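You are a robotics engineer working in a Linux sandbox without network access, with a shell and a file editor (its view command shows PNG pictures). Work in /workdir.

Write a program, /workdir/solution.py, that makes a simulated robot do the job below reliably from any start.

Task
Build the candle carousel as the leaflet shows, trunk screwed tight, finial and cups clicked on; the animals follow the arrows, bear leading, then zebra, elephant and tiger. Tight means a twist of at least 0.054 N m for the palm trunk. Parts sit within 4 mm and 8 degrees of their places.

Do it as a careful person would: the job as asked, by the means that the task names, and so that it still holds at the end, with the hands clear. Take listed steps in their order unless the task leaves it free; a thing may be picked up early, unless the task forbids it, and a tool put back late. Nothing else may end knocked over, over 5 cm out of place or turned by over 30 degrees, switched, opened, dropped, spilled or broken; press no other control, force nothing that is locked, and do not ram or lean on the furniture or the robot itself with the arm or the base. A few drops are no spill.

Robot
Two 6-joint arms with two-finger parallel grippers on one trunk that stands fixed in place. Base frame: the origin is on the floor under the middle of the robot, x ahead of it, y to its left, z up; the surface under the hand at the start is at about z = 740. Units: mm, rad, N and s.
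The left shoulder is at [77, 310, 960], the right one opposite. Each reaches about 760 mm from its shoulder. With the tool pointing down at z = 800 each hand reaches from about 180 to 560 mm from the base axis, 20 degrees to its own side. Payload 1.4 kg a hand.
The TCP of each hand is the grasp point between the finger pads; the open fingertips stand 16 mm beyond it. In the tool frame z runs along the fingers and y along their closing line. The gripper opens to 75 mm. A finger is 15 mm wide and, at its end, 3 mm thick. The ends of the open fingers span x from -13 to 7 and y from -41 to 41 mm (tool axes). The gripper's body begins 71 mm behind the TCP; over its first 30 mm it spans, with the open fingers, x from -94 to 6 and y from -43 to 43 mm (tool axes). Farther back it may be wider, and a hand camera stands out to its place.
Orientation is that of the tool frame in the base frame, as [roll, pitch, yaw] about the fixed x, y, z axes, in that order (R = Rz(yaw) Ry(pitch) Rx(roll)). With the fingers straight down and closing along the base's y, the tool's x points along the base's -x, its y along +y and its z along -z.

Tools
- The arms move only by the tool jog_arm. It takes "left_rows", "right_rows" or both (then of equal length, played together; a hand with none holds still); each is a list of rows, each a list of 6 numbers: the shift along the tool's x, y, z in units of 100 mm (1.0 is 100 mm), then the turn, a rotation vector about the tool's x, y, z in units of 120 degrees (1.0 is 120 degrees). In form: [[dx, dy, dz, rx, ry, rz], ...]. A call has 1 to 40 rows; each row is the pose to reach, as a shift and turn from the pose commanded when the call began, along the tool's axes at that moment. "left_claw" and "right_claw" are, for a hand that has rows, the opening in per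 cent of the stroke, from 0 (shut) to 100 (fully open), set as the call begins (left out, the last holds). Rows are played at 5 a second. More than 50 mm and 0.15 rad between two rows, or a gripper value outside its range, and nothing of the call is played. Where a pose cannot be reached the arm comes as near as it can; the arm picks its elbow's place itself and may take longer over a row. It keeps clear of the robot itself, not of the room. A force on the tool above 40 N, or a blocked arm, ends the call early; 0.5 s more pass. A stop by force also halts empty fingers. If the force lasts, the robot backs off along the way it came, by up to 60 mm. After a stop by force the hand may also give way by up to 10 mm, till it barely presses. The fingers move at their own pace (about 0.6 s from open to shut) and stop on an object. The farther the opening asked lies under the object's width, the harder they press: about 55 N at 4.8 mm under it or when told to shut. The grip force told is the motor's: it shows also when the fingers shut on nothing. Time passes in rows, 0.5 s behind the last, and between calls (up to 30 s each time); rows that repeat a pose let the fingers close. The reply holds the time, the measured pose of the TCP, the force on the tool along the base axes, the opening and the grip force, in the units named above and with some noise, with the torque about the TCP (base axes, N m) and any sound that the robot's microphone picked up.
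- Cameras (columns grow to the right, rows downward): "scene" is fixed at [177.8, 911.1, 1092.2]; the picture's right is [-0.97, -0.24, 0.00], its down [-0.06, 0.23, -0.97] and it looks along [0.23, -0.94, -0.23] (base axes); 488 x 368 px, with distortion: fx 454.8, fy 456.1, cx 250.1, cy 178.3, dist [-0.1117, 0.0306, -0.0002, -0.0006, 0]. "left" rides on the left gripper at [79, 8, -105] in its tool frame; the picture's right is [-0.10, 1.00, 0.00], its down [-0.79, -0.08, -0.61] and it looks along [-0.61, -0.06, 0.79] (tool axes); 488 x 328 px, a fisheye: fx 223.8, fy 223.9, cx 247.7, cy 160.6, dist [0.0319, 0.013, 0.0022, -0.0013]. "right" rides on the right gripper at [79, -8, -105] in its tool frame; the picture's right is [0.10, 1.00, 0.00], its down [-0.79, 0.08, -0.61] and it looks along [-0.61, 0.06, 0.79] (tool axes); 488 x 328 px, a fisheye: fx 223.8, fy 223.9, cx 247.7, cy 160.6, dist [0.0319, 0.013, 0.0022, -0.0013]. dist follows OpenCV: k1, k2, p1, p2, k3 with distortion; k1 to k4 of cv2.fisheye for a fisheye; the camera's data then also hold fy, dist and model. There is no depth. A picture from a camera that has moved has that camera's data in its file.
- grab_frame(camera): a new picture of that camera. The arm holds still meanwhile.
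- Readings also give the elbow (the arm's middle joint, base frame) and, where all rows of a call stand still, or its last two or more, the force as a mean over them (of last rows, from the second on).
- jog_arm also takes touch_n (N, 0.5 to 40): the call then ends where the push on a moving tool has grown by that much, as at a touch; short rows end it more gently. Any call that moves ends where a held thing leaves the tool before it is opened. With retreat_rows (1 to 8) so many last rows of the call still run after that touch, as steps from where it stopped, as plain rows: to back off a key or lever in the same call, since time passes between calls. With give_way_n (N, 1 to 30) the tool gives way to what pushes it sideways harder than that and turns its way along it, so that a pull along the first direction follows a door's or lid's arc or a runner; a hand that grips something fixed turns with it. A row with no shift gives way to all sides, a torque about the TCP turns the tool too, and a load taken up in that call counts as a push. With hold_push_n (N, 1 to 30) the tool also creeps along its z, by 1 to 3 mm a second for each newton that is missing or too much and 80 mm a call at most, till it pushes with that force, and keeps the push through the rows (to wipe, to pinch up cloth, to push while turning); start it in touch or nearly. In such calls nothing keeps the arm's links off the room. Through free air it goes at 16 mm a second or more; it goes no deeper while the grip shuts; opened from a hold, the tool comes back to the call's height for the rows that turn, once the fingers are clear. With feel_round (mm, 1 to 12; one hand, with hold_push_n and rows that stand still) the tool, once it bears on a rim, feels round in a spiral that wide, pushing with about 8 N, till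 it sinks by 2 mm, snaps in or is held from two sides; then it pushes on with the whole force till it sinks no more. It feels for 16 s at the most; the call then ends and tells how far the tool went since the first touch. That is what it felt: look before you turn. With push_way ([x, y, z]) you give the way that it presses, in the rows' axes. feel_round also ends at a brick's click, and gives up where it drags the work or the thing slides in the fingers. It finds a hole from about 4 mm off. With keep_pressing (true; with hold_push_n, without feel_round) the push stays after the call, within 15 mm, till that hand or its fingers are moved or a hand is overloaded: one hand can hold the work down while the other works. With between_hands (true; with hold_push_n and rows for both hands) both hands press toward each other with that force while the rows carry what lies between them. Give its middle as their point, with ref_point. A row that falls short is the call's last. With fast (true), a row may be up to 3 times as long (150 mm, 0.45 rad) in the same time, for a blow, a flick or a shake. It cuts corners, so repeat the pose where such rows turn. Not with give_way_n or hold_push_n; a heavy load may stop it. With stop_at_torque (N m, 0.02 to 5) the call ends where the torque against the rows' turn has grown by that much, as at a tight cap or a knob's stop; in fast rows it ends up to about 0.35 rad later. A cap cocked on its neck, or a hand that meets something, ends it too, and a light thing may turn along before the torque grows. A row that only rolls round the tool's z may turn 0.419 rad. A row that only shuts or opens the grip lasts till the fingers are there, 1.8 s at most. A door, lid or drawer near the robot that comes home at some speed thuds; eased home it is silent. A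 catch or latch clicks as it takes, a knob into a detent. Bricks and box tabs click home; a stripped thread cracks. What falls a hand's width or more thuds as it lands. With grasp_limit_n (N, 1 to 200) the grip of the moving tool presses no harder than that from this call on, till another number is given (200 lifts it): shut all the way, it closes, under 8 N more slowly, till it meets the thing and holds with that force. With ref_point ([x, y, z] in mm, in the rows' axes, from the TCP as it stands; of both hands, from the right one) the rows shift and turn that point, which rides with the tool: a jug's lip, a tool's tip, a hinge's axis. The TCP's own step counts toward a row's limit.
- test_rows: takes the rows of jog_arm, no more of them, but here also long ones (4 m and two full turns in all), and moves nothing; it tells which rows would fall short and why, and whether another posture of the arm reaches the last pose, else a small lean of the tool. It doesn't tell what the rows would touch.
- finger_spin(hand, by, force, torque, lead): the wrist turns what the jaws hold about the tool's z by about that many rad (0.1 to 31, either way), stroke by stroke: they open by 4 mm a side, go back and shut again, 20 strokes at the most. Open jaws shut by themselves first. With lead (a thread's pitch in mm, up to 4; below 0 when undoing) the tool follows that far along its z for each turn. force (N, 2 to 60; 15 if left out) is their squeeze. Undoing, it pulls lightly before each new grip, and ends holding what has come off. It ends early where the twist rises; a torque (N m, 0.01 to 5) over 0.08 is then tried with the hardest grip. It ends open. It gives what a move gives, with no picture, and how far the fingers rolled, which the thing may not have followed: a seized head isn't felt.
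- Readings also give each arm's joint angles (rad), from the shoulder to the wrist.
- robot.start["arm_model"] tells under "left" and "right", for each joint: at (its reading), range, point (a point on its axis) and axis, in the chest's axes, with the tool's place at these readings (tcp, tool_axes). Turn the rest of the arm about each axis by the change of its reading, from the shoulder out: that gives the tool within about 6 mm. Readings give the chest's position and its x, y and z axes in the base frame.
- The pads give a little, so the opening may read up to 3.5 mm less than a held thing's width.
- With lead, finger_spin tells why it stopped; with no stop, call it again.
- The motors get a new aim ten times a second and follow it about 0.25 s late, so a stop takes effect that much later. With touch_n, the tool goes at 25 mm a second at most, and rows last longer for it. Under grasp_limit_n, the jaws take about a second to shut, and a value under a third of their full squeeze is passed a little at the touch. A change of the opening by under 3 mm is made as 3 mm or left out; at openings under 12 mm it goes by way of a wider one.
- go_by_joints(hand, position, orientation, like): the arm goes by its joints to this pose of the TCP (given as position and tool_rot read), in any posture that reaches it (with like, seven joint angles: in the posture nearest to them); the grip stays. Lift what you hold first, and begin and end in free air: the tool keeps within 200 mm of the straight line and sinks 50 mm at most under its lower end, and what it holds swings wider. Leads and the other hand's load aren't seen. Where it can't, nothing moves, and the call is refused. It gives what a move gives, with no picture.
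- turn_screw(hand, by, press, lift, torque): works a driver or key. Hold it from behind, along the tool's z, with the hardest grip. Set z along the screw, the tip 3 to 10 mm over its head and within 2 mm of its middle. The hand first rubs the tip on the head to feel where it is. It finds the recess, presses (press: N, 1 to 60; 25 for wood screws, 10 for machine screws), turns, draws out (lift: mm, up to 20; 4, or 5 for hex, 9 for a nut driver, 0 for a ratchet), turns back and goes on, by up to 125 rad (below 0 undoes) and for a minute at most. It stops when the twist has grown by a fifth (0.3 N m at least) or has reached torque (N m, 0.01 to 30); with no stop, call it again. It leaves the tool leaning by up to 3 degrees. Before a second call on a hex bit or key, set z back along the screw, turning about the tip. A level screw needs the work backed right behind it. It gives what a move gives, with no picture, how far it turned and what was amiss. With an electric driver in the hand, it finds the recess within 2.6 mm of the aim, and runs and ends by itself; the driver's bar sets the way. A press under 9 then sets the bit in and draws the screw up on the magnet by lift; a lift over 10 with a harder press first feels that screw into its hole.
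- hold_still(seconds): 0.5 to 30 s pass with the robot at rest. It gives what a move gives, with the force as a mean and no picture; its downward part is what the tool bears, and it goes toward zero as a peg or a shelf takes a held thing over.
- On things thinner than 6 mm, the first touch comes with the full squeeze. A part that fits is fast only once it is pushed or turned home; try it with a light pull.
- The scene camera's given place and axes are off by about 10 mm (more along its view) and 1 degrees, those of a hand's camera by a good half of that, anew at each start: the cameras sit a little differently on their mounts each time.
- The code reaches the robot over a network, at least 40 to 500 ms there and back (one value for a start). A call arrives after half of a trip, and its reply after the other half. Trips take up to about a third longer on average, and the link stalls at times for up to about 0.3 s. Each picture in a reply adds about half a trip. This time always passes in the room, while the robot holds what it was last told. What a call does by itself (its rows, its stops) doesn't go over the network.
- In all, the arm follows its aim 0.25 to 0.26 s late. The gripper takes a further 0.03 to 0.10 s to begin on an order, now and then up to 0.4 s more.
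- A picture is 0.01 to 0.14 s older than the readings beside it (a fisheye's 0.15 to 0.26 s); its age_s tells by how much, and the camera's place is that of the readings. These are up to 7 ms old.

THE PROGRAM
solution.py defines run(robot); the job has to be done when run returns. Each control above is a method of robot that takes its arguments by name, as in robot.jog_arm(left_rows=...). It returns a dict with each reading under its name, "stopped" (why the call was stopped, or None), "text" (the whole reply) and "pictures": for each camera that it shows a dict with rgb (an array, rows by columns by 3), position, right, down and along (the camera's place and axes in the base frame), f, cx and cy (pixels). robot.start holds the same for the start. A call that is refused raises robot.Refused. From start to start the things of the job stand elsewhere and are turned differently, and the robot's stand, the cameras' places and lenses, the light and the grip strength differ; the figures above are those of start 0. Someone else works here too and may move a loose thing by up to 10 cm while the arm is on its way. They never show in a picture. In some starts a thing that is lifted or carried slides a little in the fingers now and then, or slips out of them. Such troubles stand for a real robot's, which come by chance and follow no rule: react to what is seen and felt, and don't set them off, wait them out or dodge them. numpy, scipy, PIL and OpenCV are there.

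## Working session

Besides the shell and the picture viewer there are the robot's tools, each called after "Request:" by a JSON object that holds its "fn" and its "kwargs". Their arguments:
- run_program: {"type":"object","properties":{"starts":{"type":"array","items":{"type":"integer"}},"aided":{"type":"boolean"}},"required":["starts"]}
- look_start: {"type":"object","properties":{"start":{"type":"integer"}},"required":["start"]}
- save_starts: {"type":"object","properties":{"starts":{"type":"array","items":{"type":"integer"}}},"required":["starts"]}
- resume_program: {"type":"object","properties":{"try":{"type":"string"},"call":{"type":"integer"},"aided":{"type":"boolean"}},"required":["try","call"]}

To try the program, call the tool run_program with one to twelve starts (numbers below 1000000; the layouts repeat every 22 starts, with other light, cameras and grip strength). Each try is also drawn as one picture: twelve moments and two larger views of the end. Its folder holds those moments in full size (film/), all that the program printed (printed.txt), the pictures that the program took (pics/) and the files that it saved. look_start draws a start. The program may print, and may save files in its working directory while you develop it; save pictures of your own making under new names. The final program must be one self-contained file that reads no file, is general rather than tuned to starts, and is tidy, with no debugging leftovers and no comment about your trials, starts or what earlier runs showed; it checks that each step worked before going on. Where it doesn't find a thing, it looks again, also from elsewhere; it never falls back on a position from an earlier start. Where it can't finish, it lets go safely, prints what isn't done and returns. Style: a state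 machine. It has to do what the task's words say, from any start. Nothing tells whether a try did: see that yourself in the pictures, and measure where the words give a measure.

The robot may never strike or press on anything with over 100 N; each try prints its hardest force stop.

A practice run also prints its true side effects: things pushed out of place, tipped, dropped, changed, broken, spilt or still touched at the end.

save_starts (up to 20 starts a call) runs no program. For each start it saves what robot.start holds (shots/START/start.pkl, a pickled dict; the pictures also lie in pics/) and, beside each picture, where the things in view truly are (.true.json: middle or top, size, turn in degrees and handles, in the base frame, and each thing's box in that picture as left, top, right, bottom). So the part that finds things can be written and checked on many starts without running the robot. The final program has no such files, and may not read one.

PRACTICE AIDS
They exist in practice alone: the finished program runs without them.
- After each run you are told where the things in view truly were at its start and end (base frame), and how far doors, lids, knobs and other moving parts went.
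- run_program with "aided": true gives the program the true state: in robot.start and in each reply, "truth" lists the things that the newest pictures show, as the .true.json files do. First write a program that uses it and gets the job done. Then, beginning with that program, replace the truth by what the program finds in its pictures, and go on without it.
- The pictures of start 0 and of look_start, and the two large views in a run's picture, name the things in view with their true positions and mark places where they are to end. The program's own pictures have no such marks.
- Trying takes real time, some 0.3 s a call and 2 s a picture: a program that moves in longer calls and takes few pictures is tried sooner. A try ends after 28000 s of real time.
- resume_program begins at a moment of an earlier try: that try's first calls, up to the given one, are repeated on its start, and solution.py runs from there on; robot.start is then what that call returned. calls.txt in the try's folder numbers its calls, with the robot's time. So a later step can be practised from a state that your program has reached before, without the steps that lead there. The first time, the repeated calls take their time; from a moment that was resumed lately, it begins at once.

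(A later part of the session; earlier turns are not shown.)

```bash
cd /workdir; cat src/m_main.py src/x_debug.py
```

```text
# ------------------------------------------------------------ the state machine

CLICK_PUSHES = {"finial": (22.0, 28.0, 32.0), "cup": (27.0, 34.0, 34.0)}   # N
RUNNING_PUSH = 7.0    # N; keeps the turntable still while the trunk's thread runs
TIGHT_PUSH = 24.0     # N; under it the turntable turns along only at a twist of some 0.09 N m
PATIENCE = 12         # attempts at one step

# The left hand's poses for the survey (x, y, z, and yaw, pitch and roll in degrees); the right hand mirrors them.
TOUR = np.array([(290, 330, 960, 0, -12, 0), (420, 330, 950, 0, 0, 0), (550, 320, 950, 0, 22, 0), (520, 200, 960, -20, 30, 25),
                 (400, 230, 950, -80, 5, 0), (300, 130, 950, -30, -5, 0), (430, 110, 960, -25, 8, -20), (550, 100, 960, -20, 42, 0),
                 (420, 170, 950, 30, 18, 15), (370, 170, 960, 70, 5, -10), (330, 270, 1000, 0, 30, -25),
                 (300, 20, 1000, -35, 25, 20), (400, 0, 980, -60, 35, 0), (470, 260, 1090, 0, 35, 0)], float)
TABLE_LOW, TABLE_HIGH = np.array([140.0, -600]), np.array([800.0, 300])
SEARCH_SPOTS = np.array([(x, y, TABLE) for y in (-390, -220, -20, 150) for x in (290, 450, 620)])


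class Builder:
    """Each state is a method that gives the next state; any trouble leads to recover."""

    def __init__(self, robot):
        self.link = Link(robot)
        self.room = Room(self.link.arms)
        self.hands = {arm.side: Hand(arm, self.room) for arm in self.link.arms}
        self.hand = self.hands["right"]   # the one at work
        self.part = self.held = self.target = self.trouble = None
        self.last_seen, self.unchecked, self.shunned, self.attempts = None, None, [], 0

    def run(self):
        state = self.survey
        while state:
            try:
                state = state()
            except Trouble as trouble:
                print(f"{state.__name__}: {trouble}")
                self.trouble, self.attempts = trouble, self.attempts + 1
                state = self.recover if self.attempts < PATIENCE else self.finish

    def put_to_work(self, side):
        self.hand = self.hands[side]
        self.hand.partner().park()
        return self.hand

    def look_at(self, point, count, thing=None):
        return self.put_to_work("left" if point[1] > 0 else "right").overview(point, count, thing)

    def step_done(self):
        self.held, self.shunned, self.attempts = None, [], 0
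        return self.choose

    def survey(self):
        """Pictures the table with both hands, calibrates the arms by these pictures and finds the things."""
        room, shots = self.room, []
        calibrations = [arm.calibration for arm in room.arms]
        for arm in room.arms:
            arm.measure_mount(self.link.robot.start)
            arm.anchor()
            arm.swing(PARK[arm.side], PARK_AXES)
        for arm, mirror in zip(room.arms, (-1, 1)):
            for pose in TOUR * [1, mirror, 1, mirror, 1, mirror]:
                arm.swing(pose[:3], tool_axes(*np.radians(pose[3:])))
                shots.append(arm.look())
            arm.swing(PARK[arm.side], PARK_AXES)
        calibrate(shots, calibrations)
        for calibration in calibrations:
            calibration.table_hue = table_hue([shot for shot in shots if shot.side == calibration.side])
        room.things = []
        take_stock(room, Chart(shots, TABLE_LOW, TABLE_HIGH), BIG_THINGS, rise=3)
        if not (room.named("base") and room.named("rack")):
            raise Trouble("the base or the rack is not in sight")
        level_by(room.things, shots, calibrations)
        take_stock(room, Chart(shots, TABLE_LOW, TABLE_HIGH), SMALL_THINGS)
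        refit_all(room.things, shots, 2.5)
        level_by(room.things, shots, calibrations)
        room.clutter = Clutter(shots, room.things)
        for arm in room.arms:
            arm.locate()
            arm.anchor()
        return self.step_done()

    def choose(self):
        """Takes up the first of the leaflet's steps that is not done."""
        room, base = self.room, self.room.named("base")[0]
        if self.attempts >= PATIENCE:
            return self.finish
        for name, count in STEPS.items():
            seated = [part for part in room.named(name) if part.seat]
            loose = [part for part in room.named(name) if not part.seat]
            self.part = next((part for part in seated if name in PROUD and not part.fast), None)
            if self.part:
                return self.screw if name == "trunk" else self.click
            if len(seated) < count:
                if name == "cup" and len(seated) >= 2 and range_of(base.position) > FAR_RANGE and norm(plan_tow(room, base)[1]):
                    return self.tow
                if len(seated) + len(loose) < count and (self.last_seen is not None or not loose):
                    return self.search
                self.part = min(loose, key=lambda part: norm(part.position - base.position))
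                return self.plan
        return self.inspect

    def plan(self):
        """Settles the next move; as the carousel grows, parts that it would hem in are brought forward."""
        room, seats = self.room, free_seats(self.room, self.part.name)
        if self.part.name == "bear" and len(seats) > 1:
            price_pockets(room, seats)
        early = self.part.name in ("turntable", "trunk") and self.attempts < PATIENCE / 2 and stranded(room)
        self.part, arm, self.held, self.target = (plan_fetch(room, early, self.shunned) if early
                                                  else plan_transfer(room, self.part, seats, self.shunned))
        self.put_to_work(arm.side)
        return self.pick

    def pick(self):
        self.hand.pick(self.part, self.held)
        return self.insert if isinstance(self.target, Seat) else self.set_down

    def set_down(self):
        self.room.fetched.append(self.hand.set_down(self.target))
        self.held, self.attempts = None, self.attempts + 1
        return self.choose

    def insert(self):
        clicks = self.link.clicks
        self.hand.insert(self.target)
        self.part = self.hand.release()
        self.seat_part(self.target)
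        self.part.fast = self.link.clicks > clicks and self.part.name in CLICK_PUSHES
        return self.verify

    def seat_part(self, seat):
        part = self.part
        if part.name == "turntable":
            seat.yaw = part.yaw() - seat.host.yaw()
        part.seat, part.shape = seat, SEATED_SHAPES.get(part.name, part.shape)
        part.take(seat.thing())

    def verify(self):
        """Lets go of a seated part and, unless it was heard to click home, sees that it sits well."""
        part = self.part
        self.hand.leave(part, self.held.width + DROP_SLACK)
        sits = (part.fast and part.name in CLICK_PUSHES) or sight_on_seat(self.room, part, part.seat, self.hand.views_here())[1]
        return self.step_done() if sits else self.look_again

    def look_again(self):
        """Looks from more sides at a part that may not sit well; if it does not, it counts as loose, or as missing."""
        part = self.part
        seen, sits = sight_on_seat(self.room, part, part.seat, self.look_at(part.middle(), 4, part))
        if sits:
            return self.step_done()
        part.seat, part.fast, part.shape = None, False, SHAPES[part.name]
        if seen is None:
            raise Lost(part)
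        part.take(seen)
        raise Trouble(f"the {part.name} does not sit well")

    def click(self):
        """Grips a seated cup or finial anew and pushes it down till it is heard to click."""
        pushes = CLICK_PUSHES[self.part.name]
        arm, self.held = plan_grip(self.room, self.part, pushes[-1], self.shunned)
        self.put_to_work(arm.side).grasp(self.part, self.held, DROP_SLACK, (0, 14))
        clicks = self.link.clicks
        for push in pushes:
            arm.follow(np.tile(arm.true_joints, (5, 1)), push)
            trace("pushed", push, arm.tcp - arm.goal[0], arm.force, self.link.clicks - clicks)
            if self.link.clicks > clicks:
                self.part.fast = True
                return self.verify
        raise Trouble(f"the {self.part.name} does not click")

    def screw(self):
        """Runs the trunk down, stroke by stroke, then turns on under a hard push till the turntable goes along."""
        arm, self.held, axes, angle = plan_strokes(self.room, self.part, TIGHT_PUSH)
        hand, opening = self.put_to_work(arm.side), self.held.width + PICK_SLACK
        centre = hand.grasp(self.part, self.held, PICK_SLACK, LIFTS, (self.part.axes.T @ axes @ self.held.axes)[None]).position
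        push = RUNNING_PUSH
        for _ in range(int(14 * np.pi / angle)):
            follow_turntable(self.room, [arm.look()])
            hand.swivel(centre, -angle, push)
            arm.grip(opening)
            hand.swivel(centre, angle)
            went_along = follow_turntable(self.room, [arm.look()]) < -angle / 2
            if went_along and push == TIGHT_PUSH:
                self.part.fast = True
                return self.verify
            push = TIGHT_PUSH if went_along else push
            arm.settle(1.0, 1)
            hand.close_on(self.held, opening)
        raise Trouble("the trunk does not get tight")

    def tow(self):
        """Draws the carousel nearer by a clicked cup, so that the far studs come within reach."""
        room, base = self.room, self.room.named("base")[0]
        self.attempts += 1
        self.part, shift = plan_tow(room, base)
        arm, self.held = plan_grip(room, self.part, 0.0, self.shunned)
        hand = self.put_to_work(arm.side)
        hand.grasp(self.part, self.held, DROP_SLACK, (0, 14))
        start, path = arm.tcp, arm.line(arm.tcp + shift, arm.goal[1], 6)
        free = np.logical_and.accumulate(room.clear(arm, path, arm.width + DROP_SLACK, skip=room.carousel()))
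        if not free.any():
            raise Trouble("no room to draw the carousel nearer")
        arm.follow(path[free], learn=False)
        arm.relax()
        trace("towed", shift, arm.tcp - start, free.mean())
        room.correct(base, towed(base, self.part, (arm.tcp - start) * [1, 1, 0]))
        hand.leave(self.part, self.held.width + DROP_SLACK)
        relocate(room, base, hand.views_here())
        self.held = None
        return self.choose

    def search(self):
        """Looks for what is missing: around the place where it was last seen, else all over the table."""
        room, place, self.last_seen = self.room, self.last_seen, None
        count = len(room.things)
        if place is not None:
            spot = np.r_[place[:2], TABLE + 10]
            take_stock(room, Chart(self.look_at(spot, 4), spot[:2] - 170, spot[:2] + 170), BIG_THINGS + SMALL_THINGS)
        else:
            shots = [shot for spot in SEARCH_SPOTS for shot in self.look_at(spot, 2 + self.attempts % 2)]
            take_stock(room, Chart(shots, TABLE_LOW, TABLE_HIGH), BIG_THINGS + SMALL_THINGS)
            self.attempts += 3 * (len(room.things) == count)
        return self.choose

    def find_carousel(self):
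        self.picture_carousel()
        return self.choose

    def picture_carousel(self):
        """Finds the base anew, and how far the turntable has turned; gives the pictures."""
        room, base = self.room, self.room.named("base")[0]
        shots = self.look_at(base.point([0, 0, 40]), 5)
        loose = [thing for thing in room.things if thing not in room.carousel()]
        seen = sight(room, base, shots) or next(iter(Chart(shots, base.position[:2] - 230, base.position[:2] + 230).find(["base"], loose)), None)
        if seen is None:
            raise Lost(base)
        room.correct(base, seen.moved(axes=rot_z(base.yaw() + wrap(seen.yaw() - base.yaw(), np.pi / 2))))
        for turntable in room.named("turntable"):
            if turntable.seat:
                follow_turntable(room, shots)
                guesses = [(turntable.moved(axes=rot_z(angle) @ turntable.axes), doubt(1, 0.1, 0.6)) for angle in (0, -0.3, 0.3, -0.6, 0.6)]
                room.correct(turntable, best_fit(guesses, shots, room.others(turntable)))
        return shots

    def recover(self):
        """Frees the hand after a trouble, and takes note of what has gone astray."""
        room, arm, lost = self.room, self.hand.arm, getattr(self.trouble, "thing", None)
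        if room.clutter is None:
            return self.survey
        self.link.call("hold_still", seconds=0.5)
        if self.held and not lost:
            self.shunned.append((arm.side, self.held))
        if arm.held and is_empty(arm, arm.held):
            print(f"the {arm.held.name} has slipped out of the fingers")
            part, arm.held = arm.load(), None
            if isinstance(self.target, Seat) and norm((part.position - self.target.thing().position)[:2]) < 8:
                self.part = part
                room.things.append(part)
                self.seat_part(self.target)
                return self.verify
            self.last_seen = part.middle()
        self.free_hand()
        self.held = None
        if lost in room.carousel():
            return self.find_carousel
        if lost in room.things:
            room.things.remove(lost)
            self.last_seen = lost.middle()
        return self.choose

    def free_hand(self):
        """Sets a held part down where that is easiest, as it hangs if need be, or opens the fingers."""
        room, arm = self.room, self.hand.arm
        if arm.held:
            self.hand.partner().park()
            rests = rests_for(room, self.part) + [self.part]
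            askew = rests_for(room, self.part, [arm.load().axes])
            costs = [Holds.single(arm.held, leans=DROP_LEANS).options(room, arm, rest, DROP_SLACK, LIFTS)[0].min()
                     + norm(rest.position - arm.tcp) / 100 + 5 * (rest.axes[2, 2] < 0.9) + 30 * (rest in askew) for rest in rests + askew]
            self.hand.set_down((rests + askew)[np.argmin(costs)])
        elif self.held and arm.width < self.held.width + 3:
            arm.relax()
            arm.grip(self.held.width + DROP_SLACK)

    def inspect(self):
        """Looks the finished carousel over for parts that have come out of their seats."""
        if self.unchecked is None:
            shots = self.picture_carousel()
            self.unchecked = [part for part in self.room.carousel() if part.name in (*ANIMALS, "candle")
                              and not sight_on_seat(self.room, part, part.seat, shots)[1]]
        if not self.unchecked:
            return self.finish
        self.part = self.unchecked.pop()
        return self.look_again

    def finish(self):
        """Takes the hands clear, and tells what is left undone."""
        for step in (self.free_hand, self.hand.partner().park, self.hand.park) if self.room.clutter else ():
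            try:
                step()
            except Trouble as trouble:
                print(f"finish: {trouble}")
        done = Counter(part.name for part in self.room.things if part.seat and (part.fast or part.name not in PROUD))
        undone = Counter(STEPS) - done
        print("not done: " + ", ".join(undone.elements()) if undone else "the carousel is built")


def run(robot):
    Builder(robot).run()


# ---- debugging harness
import pickle,time,os,json,traceback,sys
np.set_printoptions(precision=1,suppress=True,linewidth=220)
class X: calls=0; truth={}; all=None; log=None; shots=[]; B=None; t=0; state=''
def trace(*w):
    if w[0] in('peck','gripped','lowered to') and X.all:
        a=X.B.hand.arm; nm=X.B.part.name; T=[t for t in X.all if t['name'].split()[-1]==nm]
        if T: t=min(T,key=lambda t:norm(np.array(t['centre'])-a.tcp)); w=(*w[:-1],'|T',t['centre'],t['tilt'],(a.load() if a.held else X.B.part).middle(),w[-1])
    if X.log: print('  %d'%X.calls,*[('%.2f'%x if isinstance(x,float) else x) for x in w],file=X.log,flush=True)
_print=print
def print(*w,**k):
    _print(*w,**k)
    if not k and X.log: _print('!! %d'%X.calls,*w,file=X.log,flush=True)
def yp(R): return '%d/%d'%(np.degrees(bearing(np.cross(R[:,1],UP))),np.degrees(np.arctan2(-R[2,0],-R[2,2])))
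class Spy:
    def __init__(s,robot): s.r=robot; s.start=robot.start; s.Refused=robot.Refused
    def __getattr__(s,name):
        def f(**kw):
            r=getattr(s.r,name)(**kw); X.calls+=1; X.t=r.get('t',X.t)
            if r.get('truth'): X.all=r['truth']
            if r.get('stopped') or r.get('heard') or 'out of reach' in r.get('text',''): trace('CALL',name,r.get('stopped'),r.get('heard'),[l for l in r['text'].split('\n') if 'reach' in l])
            return r
        return f
_look=Arm.look
def look(a):
    sh=_look(a); sh.call=X.calls; sh.truth=X.all; sh.state=X.state; sh.held=next((b.load() for b in X.B.room.arms if b.held),None); w=[(b.tcp,b.tool,b.width) for b in X.B.room.arms if b.held]; sh.pic=len(X.shots)
    X.shots.append(dict(side=sh.side,joints=sh.joints,width=sh.width,tag=X.state,call=X.calls,truth=X.all,slack=sh.slack,worker=w,held=flat(sh.held) if sh.held else None,things=[(t.name,t.position,t.axes) for t in X.B.room.things])); np.save('s%03d.npy'%X.calls,sh.rgb); return sh
Arm.look=look
def flat(t,things=()):
    d={k:v for k,v in vars(t).items() if k not in('shape','seat','gripped')}
    if t.seat: d['seat']={**vars(t.seat),'host':things.index(t.seat.host)}
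    return d
def unflat(ds):
    T=[Thing(d['name'],d['position']) for d in ds]
    for t,d in zip(T,ds):
        vars(t).update(d)
        if d.get('seat'):
            t.seat=Seat.__new__(Seat); vars(t.seat).update(d['seat']); t.seat.host=T[d['seat']['host']]
            t.shape=SEATED_SHAPES.get(t.name,t.shape)
    return T
def dump(B):
    room=B.room
    pickle.dump(dict(calls=X.calls,things=[flat(t,room.things) for t in room.things],clutter=(room.clutter.heights,room.clutter.front),side=B.hand.arm.side,last_seen=B.last_seen,
        arms=[{k:(vars(v) if k=='calibration' else v) for k,v in vars(a).items() if k not in('link','held')} for a in room.arms]),open('m%d.pkl'%X.calls,'wb'))
def restore(room,d):
    room.things=unflat(d['things']); C=room.clutter=Clutter.__new__(Clutter); C.heights,C.front=d['clutter']
    zs=np.arange(C.CORNER[2],C.END[2],C.CELL); C.field=np.float32(ndimage.distance_transform_edt(zs-TABLE>C.heights[...,None])-0.5)*C.CELL
    for a,v in zip(room.arms,d['arms']): v=dict(v); vars(a.calibration).update(v.pop('calibration')); vars(a).update(v)
def run(robot):
    X.log=open('log.txt','w'); B=X.B=Builder(Spy(robot)); opt=json.load(open('/workdir/opt.json')); t0=time.process_time()
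    def spy(name):
        f=getattr(B,name)
        def g():
            X.state=name
            if name=='choose':
                dump(B)
                if opt.get('until') and sum(bool(p.seat) and (p.fast or p.name not in PROUD) for p in B.room.things)>=opt['until']: return None
            else: _print('%d t%.0f cpu%.0f'%(X.calls,X.t,time.process_time()-t0),name.upper(),B.part.name if B.part else '',file=X.log,flush=True)
            return f()
        g.__name__=name; setattr(B,name,g)
    for n in 'survey choose plan pick set_down insert verify look_again click screw tow search find_carousel recover inspect finish'.split(): spy(n)
    if robot.start['t']>5:
        d=pickle.load(open('/workdir/runs/%s.pkl'%opt['resume'],'rb')); restore(B.room,d); X.calls=d['calls']; B.hand=B.hands[d['side']]; B.last_seen=d['last_seen']; B.survey=B.choose
    try: B.run()
    except Exception: _print(traceback.format_exc(),file=X.log); raise
    finally:
        pickle.dump((X.shots,{a.side:vars(a.calibration) for a in B.room.arms}),open('shots2.pkl','wb')); trace('END t%.0f cpu%.0f'%(X.t,time.process_time()-t0))
```

```bash
cd /workdir; cat src/e_see.py
```

```text
# ------------------------------------------------------------ finding things

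ANIMALS = ("bear", "zebra", "elephant", "tiger")
PAINTS_OF = {"base": ["brown"], "rack": ["pine"], "turntable": ["pine", "brass"], "fan": ["pine", "red"], "crown": ["green"],
             "trunk": ["brown"], "candle": ["red"], "collar": ["brass"], "finial": ["brass"], "cup": ["brass"],
             "bear": ["brown"], "zebra": ["white"], "elephant": ["grey"], "tiger": ["orange"]}
FALLEN = {"collar": [90], "cup": [67, 108, 180], "finial": [85], "candle": [90], "trunk": [90],
          **{name: [-87, 87] for name in ANIMALS}}   # the tilts, in degrees, at which a part can rest beside upright
TOPS = {"rack": [RACK_TOP, RACK_FLOOR], "base": [BASE_TOP], "turntable": [DISC_TOP]}
FOLDS = {"base": 4, "turntable": 4, "fan": 8, "crown": 6}   # how often a part repeats itself round its axis


def resting(name, spot, axes, floor=TABLE):
    """A part lying or standing on a floor with its middle over a spot."""
    thing = Thing(name, [0, 0, 0], axes)
    return thing.moved(np.r_[spot[:2] - thing.middle()[:2], floor - thing.bounds()[0][2] - 1])


def is_round(name, axes):
    """Whether a part that rests so looks the same from all sides."""
    return name not in (*ANIMALS, *FOLDS, "rack") and abs(axes[2, 2]) > 0.98


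def nearest_shots(shots, point, count):
    seeing = [shot for shot in shots if in_view(shot, point[None])[0]]
    return sorted(seeing, key=lambda shot: norm(shot.place - point))[:count]


def floors_at(spot, things):
    """The heights on which something could rest at a spot."""
    floors, bare = [], True
    for thing in things:
        if thing.name in TOPS:
            gap = thing.distance(np.array([[*spot[:2], thing.position[2] + 6]]), 10)[0]
            floors += [thing.position[2] + top for top in TOPS[thing.name] if gap < 5]
            bare &= gap > -5
    return floors + [TABLE] * bool(bare)


@cache
def template(name, tilt):
    """Points on top of a resting part, and points in a band around it."""
    thing = resting(name, np.zeros(2), rot_x(np.radians(tilt)), 0.0)
    low, high = thing.bounds()
    cell = np.sqrt(np.prod((high - low)[:2])) / 10
    pad = 3 * cell + 4
    grid = np.stack(np.meshgrid(*(np.arange(a - pad, b + pad, cell) for a, b in zip(low[:2], high)),
                                np.arange(1, high[2], 1.5), indexing="ij"), -1)
    inside = thing.distance(grid.reshape(-1, 3), 5).reshape(grid.shape[:3]) < 0.8
    tops = np.concatenate([grid[:, :, 0, :2], (inside * grid[..., 2]).max(2, keepdims=True) - 2], -1)
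    off = ndimage.distance_transform_edt(~inside.any(2)) * cell
    band = tops[(off > 3) & (off < 4 + 2 * cell)]
    band[:, 2] = np.median(tops[off == 0, 2])
    return tops[off == 0], band


def silhouette(shot, things):
    mask = np.zeros(shot.rgb.shape[:2], np.uint8)
    for thing in things:
        for skin in thing.shape.skins:
            cv2.fillConvexPoly(mask, np.int32(16 * cv2.convexHull(np.float32(shot.pixels(thing.point(skin))))), 1, shift=4)
    return mask


def overlap(thing, shots):
    """How well a thing's outline and the patch of its paint cover each other in some pictures, from 0 to 1."""
    shares = []
    for shot in shots:
        outline = silhouette(shot, [thing])
        around = cv2.distanceTransform(1 - outline, cv2.DIST_L2, 3) < 0.4 * np.sqrt(outline.sum())
        painted = sum(paint_numbers(shot) == PAINT_NUMBER[paint] for paint in PAINTS_OF[thing.name]).astype(np.uint8)
        painted = cv2.erode(cv2.dilate(painted, disc(3)), disc(2))[around & ~shot.covered] > 0
        inside = outline[around & ~shot.covered] > 0
        shares.append((painted & inside).sum() / max((painted | inside).sum(), 1))
    return np.median(shares) if shares else 0.0


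class Chart:
    """Which paints the pictures agree on, over a patch of the table and at several heights."""

    CELL = np.array([3.0, 3.0, 8.0])

    def __init__(self, shots, low, high):
        self.shots = shots
        self.corner = np.r_[low, TABLE + 5]
        self.grid = np.stack(np.meshgrid(*map(np.arange, self.corner, np.r_[high, TABLE + 62], self.CELL), indexing="ij"), -1)
        self.votes = votes(shots, self.grid)

    def covers(self, point):
        return (point[:2] > self.corner[:2] + 15).all() and (point[:2] < self.grid[-1, -1, 0, :2] - 15).all()

    def field(self, name, known):
        """The votes for a part's paints, but for those that known things account for."""
        field = sum(self.votes[paint] for paint in PAINTS_OF[name])
        for thing in known:
            if set(PAINTS_OF[thing.name]) & set(PAINTS_OF[name]):
                outline = cv2.convexHull(((thing.point(thing.shape.skin) - self.corner) / self.CELL)[:, 1::-1].round().astype(np.int32))
                field[ndimage.binary_dilation(cv2.fillConvexPoly(np.zeros(field.shape[:2], np.uint8), outline, 1))] = 0
        return field

    def peaks(self, field, size, count):
        """The middles of the strongest patches of some size."""
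        blur = [size / 4 / self.CELL[0]] * 2 + [0]
        height = (ndimage.gaussian_filter(field, blur) - ndimage.gaussian_filter(field, np.multiply(blur, 2.2))).max(2)
        top = (height == ndimage.maximum_filter(height, int(size / self.CELL[0]) | 1)) & (height > 0.04)
        return self.grid[top][np.argsort(-height[top])[:count], 0]

    def poses(self, name, field, spot, known):
        """The ways a part could rest near a spot, each with how well the paints bear it out."""
        rng, found = np.random.default_rng(0), []
        for tilt in [0] + FALLEN.get(name, []):
            on, band = template(name, tilt)
            points, size = np.vstack([on, band]), np.ptp(on[:, :2])
            weights = np.r_[np.full(len(on), 1 / len(on)), np.full(len(band), -1 / len(band))]
            yaws = [0.0] if is_round(name, rot_x(np.radians(tilt))) or name in FOLDS else QUARTERS
            for floor in floors_at(spot, known):
                for yaw in yaws:
                    best = np.r_[spot[:2], yaw]
                    for spread in (1.0, 0.4, 0.15):
                        tries = best + spread * rng.uniform(-1, 1, (100, 3)) * [size / 4, size / 4, 0.7 * (len(yaws) > 1)]
                        places = points @ rot_z(tries[:, 2]).mT + np.insert(tries[:, None, :2], 2, floor, axis=2)
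                        cells = np.clip(np.round((places - self.corner) / self.CELL).astype(int), 0, np.array(field.shape) - 1)
                        scores = field[tuple(np.moveaxis(cells, -1, 0))] @ weights
                        best = tries[scores.argmax()]
                    pose = resting(name, best, rot_z(best[2]) @ rot_x(np.radians(tilt)), floor)
                    found.append((scores.max() * (1 if (tilt == 0) != (name == "finial") else 0.7), pose))
        return sorted(found, key=lambda pair: -pair[0])

    def find(self, names, known, rise=0.5):
        """The parts of these names that can be made out beside the known things."""
        sightings = []
        for name in dict.fromkeys(names):
            field = self.field(name, known)
            alike = sum(PAINTS_OF[other] == PAINTS_OF[name] for other in names)
            size = np.sqrt(np.prod(np.ptp(template(name, 0)[0][:, :2], axis=0)))
            spots = [self.poses(name, field, spot, known)[:4] for spot in self.peaks(field, size, alike + 10)]
            for poses in sorted(spots, key=lambda poses: -poses[0][0])[:alike + 3]:
                if name in FOLDS:
                    poses = [(poses[0][0], poses[0][1].moved(axes=rot_z(yaw))) for yaw in np.arange(0, 2 * np.pi / FOLDS[name], 0.2)]
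                for score, pose in poses:
                    if score > max(0.7 * poses[0][0], 0.4 * max(other[0][0] for other in spots), 0.1):
                        prior = doubt(2.5, 0.0 if is_round(name, pose.axes) else 0.07 if name in (*FOLDS, "rack") else 0.2, rise)
                        shots = nearest_shots(self.shots, pose.middle(), 6)
                        seen = fit(pose, shots, prior, known)
                        seen.floor = pose.bounds()[0][2] + 1
                        seen.score = overlap(seen, shots)
                        seen.merit = seen.match + seen.score - 0.1 * (pose.axes[2, 2] < 0.98 and name != "finial")
                        sightings.append(seen)
        self.sightings = sightings  # DBG
        return assign(names, [seen for seen in sightings if seen.match > 0.4])


def assign(names, sightings):
    """The best choice of one sighting for each name, no two of them at one place."""
    places = []
    for seen in sorted(sightings, key=lambda seen: -seen.merit):
        place = next((p for p in places if norm((p[0].middle() - seen.middle())[:2]) < 17), None)
        if place is None:
            places.append(place := [])
        place.append(seen)
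    table = [[next((seen for seen in place if seen.name == name), None) for place in places] for name in names]
    gains = np.array([[max(seen.merit - 0.9, 0) if seen else 0 for seen in row] for row in table])
    return [table[i][j] for i, j in zip(*optimize.linear_sum_assignment(gains, maximize=True)) if gains[i, j] > 0]


def refit_all(things, shots, rise):
    for thing in things:
        prior = doubt(2, 0.0 if is_round(thing.name, thing.axes) else 0.05, rise)
        thing.take(fit(thing, nearest_shots(shots, thing.middle(), 8), prior, [t for t in things if t is not thing]))


def level_by(things, shots, calibrations):
    """Levels the arms' frames by where things were found to rest, and sets those on their floors."""
    floors = np.array([thing.floor for thing in things])
    feet = np.array([[*thing.middle()[:2], thing.bounds()[0][2] + 1] for thing in things])
    level(shots, calibrations, feet - np.outer(floors - TABLE, UP))
    for thing in things:
        thing.position = thing.position + (thing.floor - thing.bounds()[0][2] - 1) * UP
    refit_all(things, shots, 0.3)


class Clutter:
    """Whatever the pictures show on and beside the table that is no part of the job."""

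    CELL, LOW_THINGS = 6.0, 130.0
    CORNER, END = np.array([60.0, -690.0, TABLE + 2]), np.array([900.0, 660.0, TABLE + 480])

    def __init__(self, shots, things):
        def numbers(shot):
            return np.where(cv2.dilate(silhouette(shot, things), disc(4)), PAINT_NUMBER["table"], paint_numbers(shot))

        xs, ys, zs = map(np.arange, self.CORNER, self.END, [self.CELL] * 3)
        levels = np.arange(0, 170, 12.0)
        seen = votes(shots, np.stack(np.meshgrid(xs, ys, zs[0] + levels, indexing="ij"), -1), numbers)
        through = seen.pop("table")
        bare = through[..., 0] > 0.3
        front = np.argmax(bare[:, np.abs(ys) < 400].mean(1) > 0.7)
        wall = np.argmax(bare[front + 5:front + 65].mean(0) > 0.5)
        self.front = xs[front]
        taken = ndimage.binary_opening(~bare, np.ones((3, 3)), border_value=1)
        taken[:front + 3] = taken[:, :wall + 2] = False
        blobs, count = ndimage.label(taken)
        taken &= (ndimage.mean(sum(seen.values())[..., 0], blobs, range(count + 1)) > 0.15)[blobs]
        blocked = np.cumprod(through < 0.4, 2).sum(2) * taken
        tall = ndimage.binary_opening(blocked == len(levels), np.ones((5, 5)), border_value=1) & taken
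        tall &= (xs > self.front + 390)[:, None]
        tall = ndimage.binary_propagation(tall & (xs > self.front + 520)[:, None], mask=tall)
        self.heights = ndimage.grey_dilation(np.minimum(12.0 * blocked, self.LOW_THINGS), 3)
        self.heights[ndimage.binary_dilation(tall, iterations=2, mask=taken)] = self.heights[:, :wall] = np.inf
        self.field = np.float32(ndimage.distance_transform_edt(zs - TABLE > self.heights[..., None]) - 0.5) * self.CELL

    def distance(self, points, limit):
        cells = ((points - self.CORNER) / self.CELL).clip(0, np.array(self.field.shape) - 1).T
        distance = self.field[tuple(np.int32(cells + 0.5))].astype(float)
        near = distance < limit + self.CELL
        distance[near] = ndimage.map_coordinates(self.field, cells[:, near], order=1)
        return np.minimum(distance, limit)
```

```bash
cd /workdir; cat src/a_kin.py src/c_cal.py; cat dry.py; ls; ls exp
```

```text
"""Builds the candle carousel.

The hands' cameras survey the table, which also calibrates the arms.  A state machine then takes the
leaflet's steps in turn: it plans a hold, picks the part, sets it on its seat, fastens it and checks it.
"""
from collections import Counter
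from contextlib import suppress
from functools import cache, partial

import cv2
import numpy as np
from scipy import linalg, ndimage, optimize, sparse, spatial
from scipy.spatial.transform import Rotation

cv2.setNumThreads(1)

# ---------------------------------------------------------------- geometry

UP = np.array([0.0, 0.0, 1.0])
DOWN = np.diag([-1.0, 1.0, -1.0])
TABLE = 740.0


def rotation(axis, angle):
    """Rotations about a base axis, one for each angle."""
    i, j = (axis + 1) % 3, (axis + 2) % 3
    m = np.zeros(np.shape(angle) + (3, 3))
    m[..., axis, axis], m[..., i, i], m[..., j, j] = 1, np.cos(angle), np.cos(angle)
    m[..., j, i], m[..., i, j] = np.sin(angle), -np.sin(angle)
    return m


rot_x, rot_y, rot_z = (partial(rotation, axis) for axis in range(3))


def turn(vector):
    return Rotation.from_rotvec(vector).as_matrix()


def turn_between(a, b):
    """The rotation vector, in base axes, that takes orientation a to b."""
    return Rotation.from_matrix(b @ a.mT).as_rotvec()


def wrap(angle, period=2 * np.pi):
    return (angle + period / 2) % period - period / 2


def norm(v):
    return np.sqrt(np.einsum("...i,...i", v, v))


def unit(v):
    return v / np.maximum(norm(v), 1e-9)[..., None]


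def heading(angle):
    return rot_z(angle)[..., 0]


def bearing(v):
    return np.arctan2(v[..., 1], v[..., 0])


def skew(v):
    o = np.zeros(len(v))
    return np.stack([o, -v[:, 2], v[:, 1], v[:, 2], o, -v[:, 0], -v[:, 1], v[:, 0], o], 1).reshape(-1, 3, 3)


def tool_axes(yaw, pitch, roll=0.0):
    """Fingers down, swung forward by pitch and facing yaw (rad)."""
    return rot_z(yaw) @ rot_y(-pitch) @ rot_x(roll) @ DOWN


# -------------------------------------------------------------- kinematics

SIDES = ("right", "left")
SHOULDER = {"right": np.array([60.0, -300.0, 960.0]), "left": np.array([60.0, 300.0, 960.0])}
UPPER_ARM, FOREARM, FOREARM_BEND, WRIST_LINK = 264.0, np.hypot(245, 60), np.arctan2(245, 60), 74.0
WRIST_TO_TCP = np.array([44.0, 0.0, 166.3])
JOINT_LOW = np.array([-2.5, -1.535, -1.535, -3.106, -1.535, -2.059])
JOINT_HIGH = np.array([2.5, 2.059, 1.483, -0.035, 1.535, 2.059])


def chain(side, q):
    """Joint origins, joint axes, TCP and tool axes for six joint angles, or for rows of them."""
    q = np.moveaxis(q, -1, 0)
    swing = rot_z(q[0])
    link = swing @ rot_y(q[1] + q[2] + q[3])
    shoulder = SHOULDER[side] + 20 * swing[..., 0]
    elbow = shoulder + UPPER_ARM * (swing @ rot_y(q[1]))[..., 2]
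    hinge = elbow + FOREARM * (swing @ rot_y(q[1] + q[2] + FOREARM_BEND))[..., 2]
    wrist = hinge - WRIST_LINK * link[..., 2]
    axes = link @ rot_x(q[4]) @ rot_z(q[5]) @ DOWN
    return (np.stack([shoulder - 20 * swing[..., 0], shoulder, elbow, hinge, wrist, wrist], -2),
            np.stack([swing[..., 2], *[swing[..., 1]] * 3, link[..., 0], -axes[..., 2]], -2),
            wrist + axes @ WRIST_TO_TCP, axes)


def forward(side, q):
    return chain(side, q)[2:]


def jacobian(side, q, point=None):
    """Shift of a point that rides with the tool, and its turn, for each joint."""
    origins, joint_axes, tcp, _ = chain(side, q)
    levers = (tcp if point is None else point)[..., None, :] - origins
    return np.concatenate([np.cross(joint_axes, levers), joint_axes], -1).mT


def inverse(side, position, axes):
    """Joint angles for poses, with the reach (mm) left over."""
    wrist = position - axes @ WRIST_TO_TCP - SHOULDER[side]
    q0 = np.arctan2(wrist[..., 1], wrist[..., 0])
    c, s = np.cos(q0)[..., None], np.sin(q0)[..., None]
    m = axes @ DOWN
    ahead, across = c * m[..., 0, :] + s * m[..., 1, :], c * m[..., 1, :] - s * m[..., 0, :]
    lean = np.arctan2(ahead[..., 2], m[..., 2, 2])
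    x = np.hypot(wrist[..., 0], wrist[..., 1]) - 20 + WRIST_LINK * np.sin(lean)
    z = wrist[..., 2] + WRIST_LINK * np.cos(lean)
    span = np.hypot(x, z)
    bend = np.arccos(np.clip((span ** 2 - UPPER_ARM ** 2 - FOREARM ** 2) / (2 * UPPER_ARM * FOREARM), -1, 1))
    q1 = np.arctan2(x, z) - np.arctan2(FOREARM * np.sin(bend), UPPER_ARM + FOREARM * np.cos(bend))
    q2 = bend - FOREARM_BEND
    q = np.stack([q0, q1, q2, lean - q1 - q2, np.arcsin(np.clip(-across[..., 2], -1, 1)),
                  np.arctan2(across[..., 0], across[..., 1])], -1)
    return q, UPPER_ARM + FOREARM - span


def travel_left(q):
    """How far (rad) the joint that is nearest to a stop still has to go."""
    return np.minimum(q - JOINT_LOW, JOINT_HIGH - q).min(-1)


def holding_torques(side, q):
    """Rough torques (N m) with which the joints bear the arm's weight."""
    origins, joint_axes, _, axes = chain(side, q)
    masses = ((1.5, origins[..., 1:3, :].mean(-2), 2), (1.0, origins[..., 2:4, :].mean(-2), 3),
              (0.8, origins[..., 4, :], 4), (0.7, origins[..., 4, :] + 70 * axes[..., 2], 6))
    return sum(9.81e-3 * mass * np.cross(joint_axes, centre[..., None, :] - origins)[..., 2] * (np.arange(6) < joints)
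               for mass, centre, joints in masses)

# -------------------------------------------------------- self-calibration

JOINT_SLACK = np.array([0.8, 0.5, 0.5, 0.5, 0.6, 0.5]) * 1e-3


def features(shot):
    """Rays and descriptors of the corners that a picture shows beside the hand."""
    sift = cv2.SIFT_create(contrastThreshold=0.015, enable_precise_upscale=True)
    points, codes = sift.detectAndCompute(cv2.cvtColor(shot.rgb, cv2.COLOR_RGB2GRAY),
                                          (~hand_mask(shot, shot, 6)).astype(np.uint8))
    small = [i for i, point in enumerate(points) if point.size < 10]
    if len(small) < 2:
        return np.tile(UP, (2, 1)), np.zeros((2, 128), np.float32)
    codes = codes[small]
    return shot.lens.rays(np.array([points[i].pt for i in small])), np.sqrt(codes / codes.sum(1, keepdims=True))


def match_features(codes):
    """Pairs of feature numbers that look alike, counted through all pictures."""
    first = np.cumsum([0] + [len(c) for c in codes])
    pairs = []
    for i in range(len(codes)):
        for j in range(i):
            alike = codes[i] @ codes[j].T
            rows, best = np.arange(len(alike)), alike.argmax(1)
            mutual = alike.argmax(0)[best] == rows
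            score = alike[rows, best]
            alike[rows, best] = 0
            good = mutual & (1 - score < 0.55 * (1 - alike.max(1)))
            pairs.append(np.stack([first[i] + rows[good], first[j] + best[good]], 1))
    return np.vstack(pairs)


def link_tracks(shots, shot_of, rays, pairs, tolerance):
    """Joins the pairs whose rays meet into points seen thrice or more."""
    origins = np.array([s.place for s in shots])[shot_of]
    ways = np.einsum("nij,nj->ni", np.array([s.axes for s in shots])[shot_of], rays)
    a, b = pairs.T
    normal, base = np.cross(ways[a], ways[b]), origins[b] - origins[a]
    square = np.maximum((normal ** 2).sum(1), 1e-9)
    along_a = (np.cross(base, ways[b]) * normal).sum(1) / square
    along_b = (np.cross(base, ways[a]) * normal).sum(1) / square
    end_a, end_b = origins[a] + ways[a] * along_a[:, None], origins[b] + ways[b] * along_b[:, None]
    meet = ((np.minimum(along_a, along_b) > 60) & (np.maximum(along_a, along_b) < 1000)
            & (norm(end_a - end_b) < tolerance * (along_a + along_b) / 2) & (end_a[:, 2] > TABLE - 20 - 800 * tolerance))
    graph = sparse.coo_matrix((np.ones(meet.sum()), (a[meet], b[meet])), shape=(len(rays),) * 2)
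    label = sparse.csgraph.connected_components(graph, directed=False)[1]
    key = label * len(shots) + shot_of
    keep = np.bincount(key)[key] == 1
    keep &= np.bincount(label[keep], minlength=label.max() + 1)[label] >= 3
    point_of = np.unique(label[keep], return_inverse=True)[1]
    across = np.eye(3) - ways[keep, :, None] * ways[keep, None]
    matrices = sum_by(point_of, across) + 1e-6 * np.eye(3)
    targets = sum_by(point_of, np.einsum("nij,nj->ni", across, origins[keep]))
    return keep, point_of, np.linalg.solve(matrices, targets[..., None])[..., 0]


def sum_by(index, values, count=None):
    total = np.zeros((count or index.max() + 1,) + values.shape[1:])
    np.add.at(total, index, values)
    return total


def adjust_bundle(shots, calibrations, shot_of, point_of, rays, points, scale):
    """One Gauss-Newton step on the calibrations, the pictures' joints and the points."""
    count, focal = len(shots), shots[0].lens.focal[0]
    to_point = points[point_of] - np.array([s.place for s in shots])[shot_of]
    way = unit(to_point)
    seen = np.einsum("nij,nj->ni", np.array([s.axes for s in shots])[shot_of], rays)
    error = (way - seen) * focal
    weight = (1 / (1 + (norm(error) / scale) ** 2) / max(0.7 * scale, 0.5))[:, None, None]
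    by_point = weight * (np.eye(3) - way[:, :, None] * way[:, None]) * (focal / norm(to_point))[:, None, None]
    by_camera = np.concatenate([-by_point, weight * skew(seen) * focal], 2)
    weighted = error[..., None] * weight
    point_inverse = np.linalg.inv(sum_by(point_of, by_point.mT @ by_point) + 1e-6 * np.eye(3))
    point_slope = sum_by(point_of, by_point.mT @ weighted)[..., 0]
    coupling = np.zeros((count, 6, len(points), 3))
    coupling[shot_of, :, point_of, :] = by_camera.mT @ by_point
    eased = np.einsum("apj,pjk->apk", coupling.reshape(6 * count, -1, 3), point_inverse).reshape(6 * count, -1)
    coupling = coupling.reshape(6 * count, -1)
    normal = linalg.block_diag(*sum_by(shot_of, by_camera.mT @ by_camera, count)) - eased @ coupling.T
    slope = sum_by(shot_of, by_camera.mT @ weighted, count).ravel() - eased @ point_slope.ravel()

    size = len(Calibration.USUAL)
    link = np.zeros((6 * count, 2 * size + 6 * count))
    for i, shot in enumerate(shots):
        calibration = shot.calibration
        tcp, tool = forward(shot.side, shot.true_joints)
        by_joint = jacobian(shot.side, shot.true_joints, tcp + tool @ calibration.mount()[0])
        by_tilt = np.vstack([np.cross(np.eye(2, 3), shot.place - calibration.middle).T, np.eye(3, 2)])
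        by_value = np.hstack([by_joint, linalg.block_diag(shot.axes, shot.tool), np.eye(6, 3), by_tilt])
        by_value[:3, :6] -= calibration.lever
        first = size * SIDES.index(shot.side)
        link[6 * i:6 * i + 6, first:first + size] = by_value
        link[6 * i:6 * i + 6, 2 * size + 6 * i:2 * size + 6 * i + 6] = by_joint
    state = np.concatenate([c.values for c in calibrations] + [s.slack for s in shots])
    usual = np.r_[np.tile(Calibration.USUAL, 2), np.zeros(6 * count)]
    prior = np.r_[np.tile(Calibration.SPREAD, 2), np.tile(JOINT_SLACK, count)] ** -2
    step = -np.linalg.solve(link.T @ normal @ link + np.diag(prior), link.T @ slope + prior * (state - usual))
    state += step
    for calibration, values in zip(calibrations, state[:2 * size].reshape(2, size)):
        calibration.values = values
    for shot, slack in zip(shots, state[2 * size:].reshape(count, 6)):
        shot.slack = slack
        shot.locate()
    pull = point_slope + (coupling.T @ (link @ step)).reshape(-1, 3)
    return points - np.einsum("pjk,pk->pj", point_inverse, pull), norm(error)


def calibrate(shots, calibrations):
    """Fits both arms' calibrations to the pictures; gives each picture's count of agreeing corners."""
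    rays, codes = zip(*(features(s) for s in shots))
    shot_of = np.repeat(np.arange(len(shots)), [len(r) for r in rays])
    rays, pairs = np.vstack(rays), match_features(codes)
    for tolerance, scales in ((0.12, (30, 20, 12, 8, 5, 3, 2)), (0.012, (2, 1.5, 1, 1, 1))):
        keep, point_of, points = link_tracks(shots, shot_of, rays, pairs, tolerance)
        for scale in scales:
            points, error = adjust_bundle(shots, calibrations, shot_of[keep], point_of, rays[keep], points, scale)
    return np.bincount(shot_of[keep][error < 1], minlength=len(shots))


def level(shots, calibrations, feet):
    """Tilts and lifts both arms' frames so that points known to lie on the table do; gives that plane."""
    design = np.c_[np.ones(len(feet)), feet[:, :2] - [450, -100]]
    weights = np.ones(len(feet))
    for _ in range(6):
        weighted = design.T * weights / 0.5 ** 2
        plane = np.linalg.solve(weighted @ design + np.diag(np.array([6.0, 0.01, 0.01]) ** -2), weighted @ (feet[:, 2] - TABLE))
        weights = 1 / (1 + (feet[:, 2] - TABLE - design @ plane) ** 2)
    tilt, pivot = np.array([-plane[2], plane[1], 0.0]), np.array([450, -100, TABLE + plane[0]])
    for calibration in calibrations:
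        calibration.values[12:15] += np.cross(tilt, calibration.middle - pivot) - plane[0] * UP
        calibration.values[15:] += tilt[:2]
    for shot in shots:
        shot.locate()
    return plane
# kinematic dry run of the whole state machine, vision stubbed
import lib,sys,time,pickle,traceback
from lib import *
import i6
G=lib.__dict__
_bs=Route.by_search
class Fake:
    class Refused(Exception): pass
    def __init__(s): s.q={}; s.w={k:75. for k in SIDES}; s.calls=0; s.rows=0; s.looks=0; s.B=None
    def reply(s):
        r=dict(t=1,stopped=None,text='',heard='snap' if s.state=='click' else None)
        for side in SIDES:
            j=s.q[side]; way=1 if side=='right' else -1
            r[side+'_joint angles']=[way*j[0],j[1],0,j[2]+np.pi/2,j[3]+np.pi/2,-way*j[4]+np.pi/2,-way*j[5]]; r[side+'_width']=s.w[side]; r[side+'_contact_force']=[0,0,0]
        return r
def run_layout(k,verbose=False):
    room=i6.world(k); room.clutter=room.clutter[0]; F=Fake(); F.state=''
    for a in room.arms: F.q[a.side]=a.joints
    F.start=F.reply(); B=Builder(F); out=[]; W=[]; NS=[]; t0=time.time()
    B.room.things,B.room.clutter=room.things,room.clutter
    for a,b in zip(B.room.arms,room.arms): a.calibration.values=b.calibration.values; a.locate(); a.goal=a.tcp,a.tool
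    def follow(a,path,push=0.,learn=True):
        a.goal=a.calibration.forward(path[-1]); q=a.calibration.motor_joints(path[-1]); a.joints=a.aim=F.q[a.side]=q; a.play=0; a.locate(); F.calls+=1; F.rows+=len(path)
        if F.state=='click' and push: B.link.clicks+=1
        g,l=B.room.gaps(a,np.array(path),a.width,None,more=B.room.other_arm(a))
        g=g[:,(2*len(FINGER_BALLS) if F.state in('click','screw','tow') else 0):]
        if g.min()<0 and F.state!='tow':
            i,b=np.unravel_index(g.argmin(),g.shape); b+=len(l)-g.shape[1]; hb=hand_balls(a.side,a.width); p,R=a.calibration.forward(path[i]); P=p+R@hb[min(b,len(hb)-1),:3]
            near=min(B.room.things+[B.room.clutter],key=lambda t:t.distance(P[None],99)[0])
            out.append('<gap%.0f b%d row%d/%d %s %s %s>'%(g.min(),b,i,len(path),F.state,'.'.join(f.name for f in traceback.extract_stack()[-4:-1]),getattr(near,'name','clutter')))
    def grip(a,o): a.width=F.w[a.side]=max(o,B.held.width-1 if o==0 else 0); F.calls+=1
    def look(a):
        F.calls+=1; F.looks+=1
        class S: covered=False; place=a.tcp+a.tool@MOUNT[a.side][0]
        return S
    Arm.follow=follow; Arm.grip=grip; Arm.look=look; Arm.relax=lambda a:None; Arm.anchor=lambda a:None; F.hold_still=lambda **k:F.reply()
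    Hand.look_in_hand=lambda *a:None; G['align']=lambda *a:None; G['hand_mask']=G['blade_mask']=lambda *a:False; G['best_fit']=lambda g,*a:g[0][0]
    def seen(t): s=t.moved(); s.match=1; s.covariance=np.eye(6); return s
    G['fit']=lambda t,*a:seen(t)
    G['sight']=lambda room,t,shots:seen(t); G['sight_on_seat']=lambda room,p,seat,shots:(p,True); G['follow_turntable']=lambda *a:-3.
    def tr(*w):
        if verbose: print('   ',*[('%.2f'%x if isinstance(x,float) else x) for x in w])
        if w[0]=='plan': out.append('%s%s%.0f/%.0f%s'%(w[1][:3],w[6][0].upper(),w[5],w[3],'r' if isinstance(w[-1],tuple) else ''))
        if w[0]=='fetch': out.append('FETCH:%s%s%.0f(w%d h%.0f)'%(w[1][:3],w[6][0].upper(),w[5],w[8],w[10]))
        if w[0]=='grip plan': out.append('[%s%.0f]'%(w[3][0],w[2]))
        if w[0]=='watched from': W.append((w[1],w[4],np.degrees(np.arccos(abs(w[2][1])))))
        if w[0]=='towed': out.append('TOW%s %.1f'%(w[2][:2].astype(int),w[3]))
        if w[0]=='peck' and w[1] in('cup','candle'): out.append('(%s)'%w[2])
    def pr(*w):
        m='***'+' '.join(map(str,w))+'***'
        if m not in out[-6:]: out.append(m)
    G['trace']=tr; G['print']=pr
    def bs(r):
        t=time.time(); c=_bs(r); NS.append(time.time()-t); return c
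    Route.by_search=bs
    def spy(n):
        f=getattr(B,n)
        def g(): F.state=n; return f()
        g.__name__=n; setattr(B,n,g)
    for n in 'choose plan pick set_down insert verify look_again click screw tow search find_carousel recover inspect finish'.split(): spy(n)
    B.survey=B.choose
    try: B.run()
    except Exception: out.append(traceback.format_exc())
    out.append('| watch n%d %s search n%d max%.0fs'%(len(W),np.percentile(W,[10,50,90],0).T.astype(int).tolist(),len(NS),max(NS+[0])))
    sys.stdout.write('L%d %.0fs c%d r%d p%d %s\n'%(k,time.time()-t0,F.calls,F.rows,F.looks,' '.join(out))); sys.stdout.flush()
    return B
print=__builtins__.print if hasattr(__builtins__,'print') else __builtins__['print']
if __name__=='__main__':
    for k in sys.argv[1:]: run_layout(int(k.rstrip('v')),k.endswith('v'))
__pycache__
an1.py
an2.py
an3.py
b2.py
b3.py
b4.py
b5.py
b5.txt
ba.py
base_x.py
bench.py
body1.py
body2.py
body3.py
body4.py
body5.py
body6.py
cal0.py
colours.pkl
dry.py
ed.py
exp
f1.py
f2.py
f3.py
fitm.py
g1.py
g10.py
g11.py
g12.py
g13.py
g14.py
g15.py
g16.py
g2.py
g3.py
g4.py
g5.py
g6.py
g7.py
g8.py
g9.py
geo.py
h1.py
h10.py
h11.py
h12.py
h1a.txt
h1b.txt
h2.py
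h3.py
h4.py
h5.py
h6.py
h7.py
h8.py
h9.py
i1.py
i2.py
i3.py
i4.py
i5.py
i6.py
i7.py
i8.py
i9.py
j1.py
j2.py
j3.py
j4.py
k1.pkl
k1.py
k2.py
k3.py
k4.py
k5.py
kin.py
l1.py
l2.py
l3.py
lib.py
m1.py
m2.py
m3.py
m4.py
m5.py
m6.py
m7.py
m8.py
m9.py
mk.sh
opt.json
pics
pk.py
plot.py
prof.py
runs
see.py
shots
solution.py
src
src_old1
src_old2
src_old3
start0
t1.py
t2.py
t3.py
tab.py
up.py
v
viz.py
e50.py
x_arm.py
x_col.py
x_e10.py
x_e11.py
x_e12.py
x_e13.py
x_e14.py
x_e15.py
x_e16.py
x_e17.py
x_e18.py
x_e19.py
x_e20.py
x_e21.py
x_e22.py
x_e23.py
x_e24.py
x_e25.py
x_e26.py
x_e27.py
x_e28.py
x_e29.py
x_e3.py
x_e30.py
x_e31.py
x_e32.py
x_e4.py
x_e5.py
x_e6.py
x_e7.py
x_e8.py
x_e9.py
x_f1.py
```

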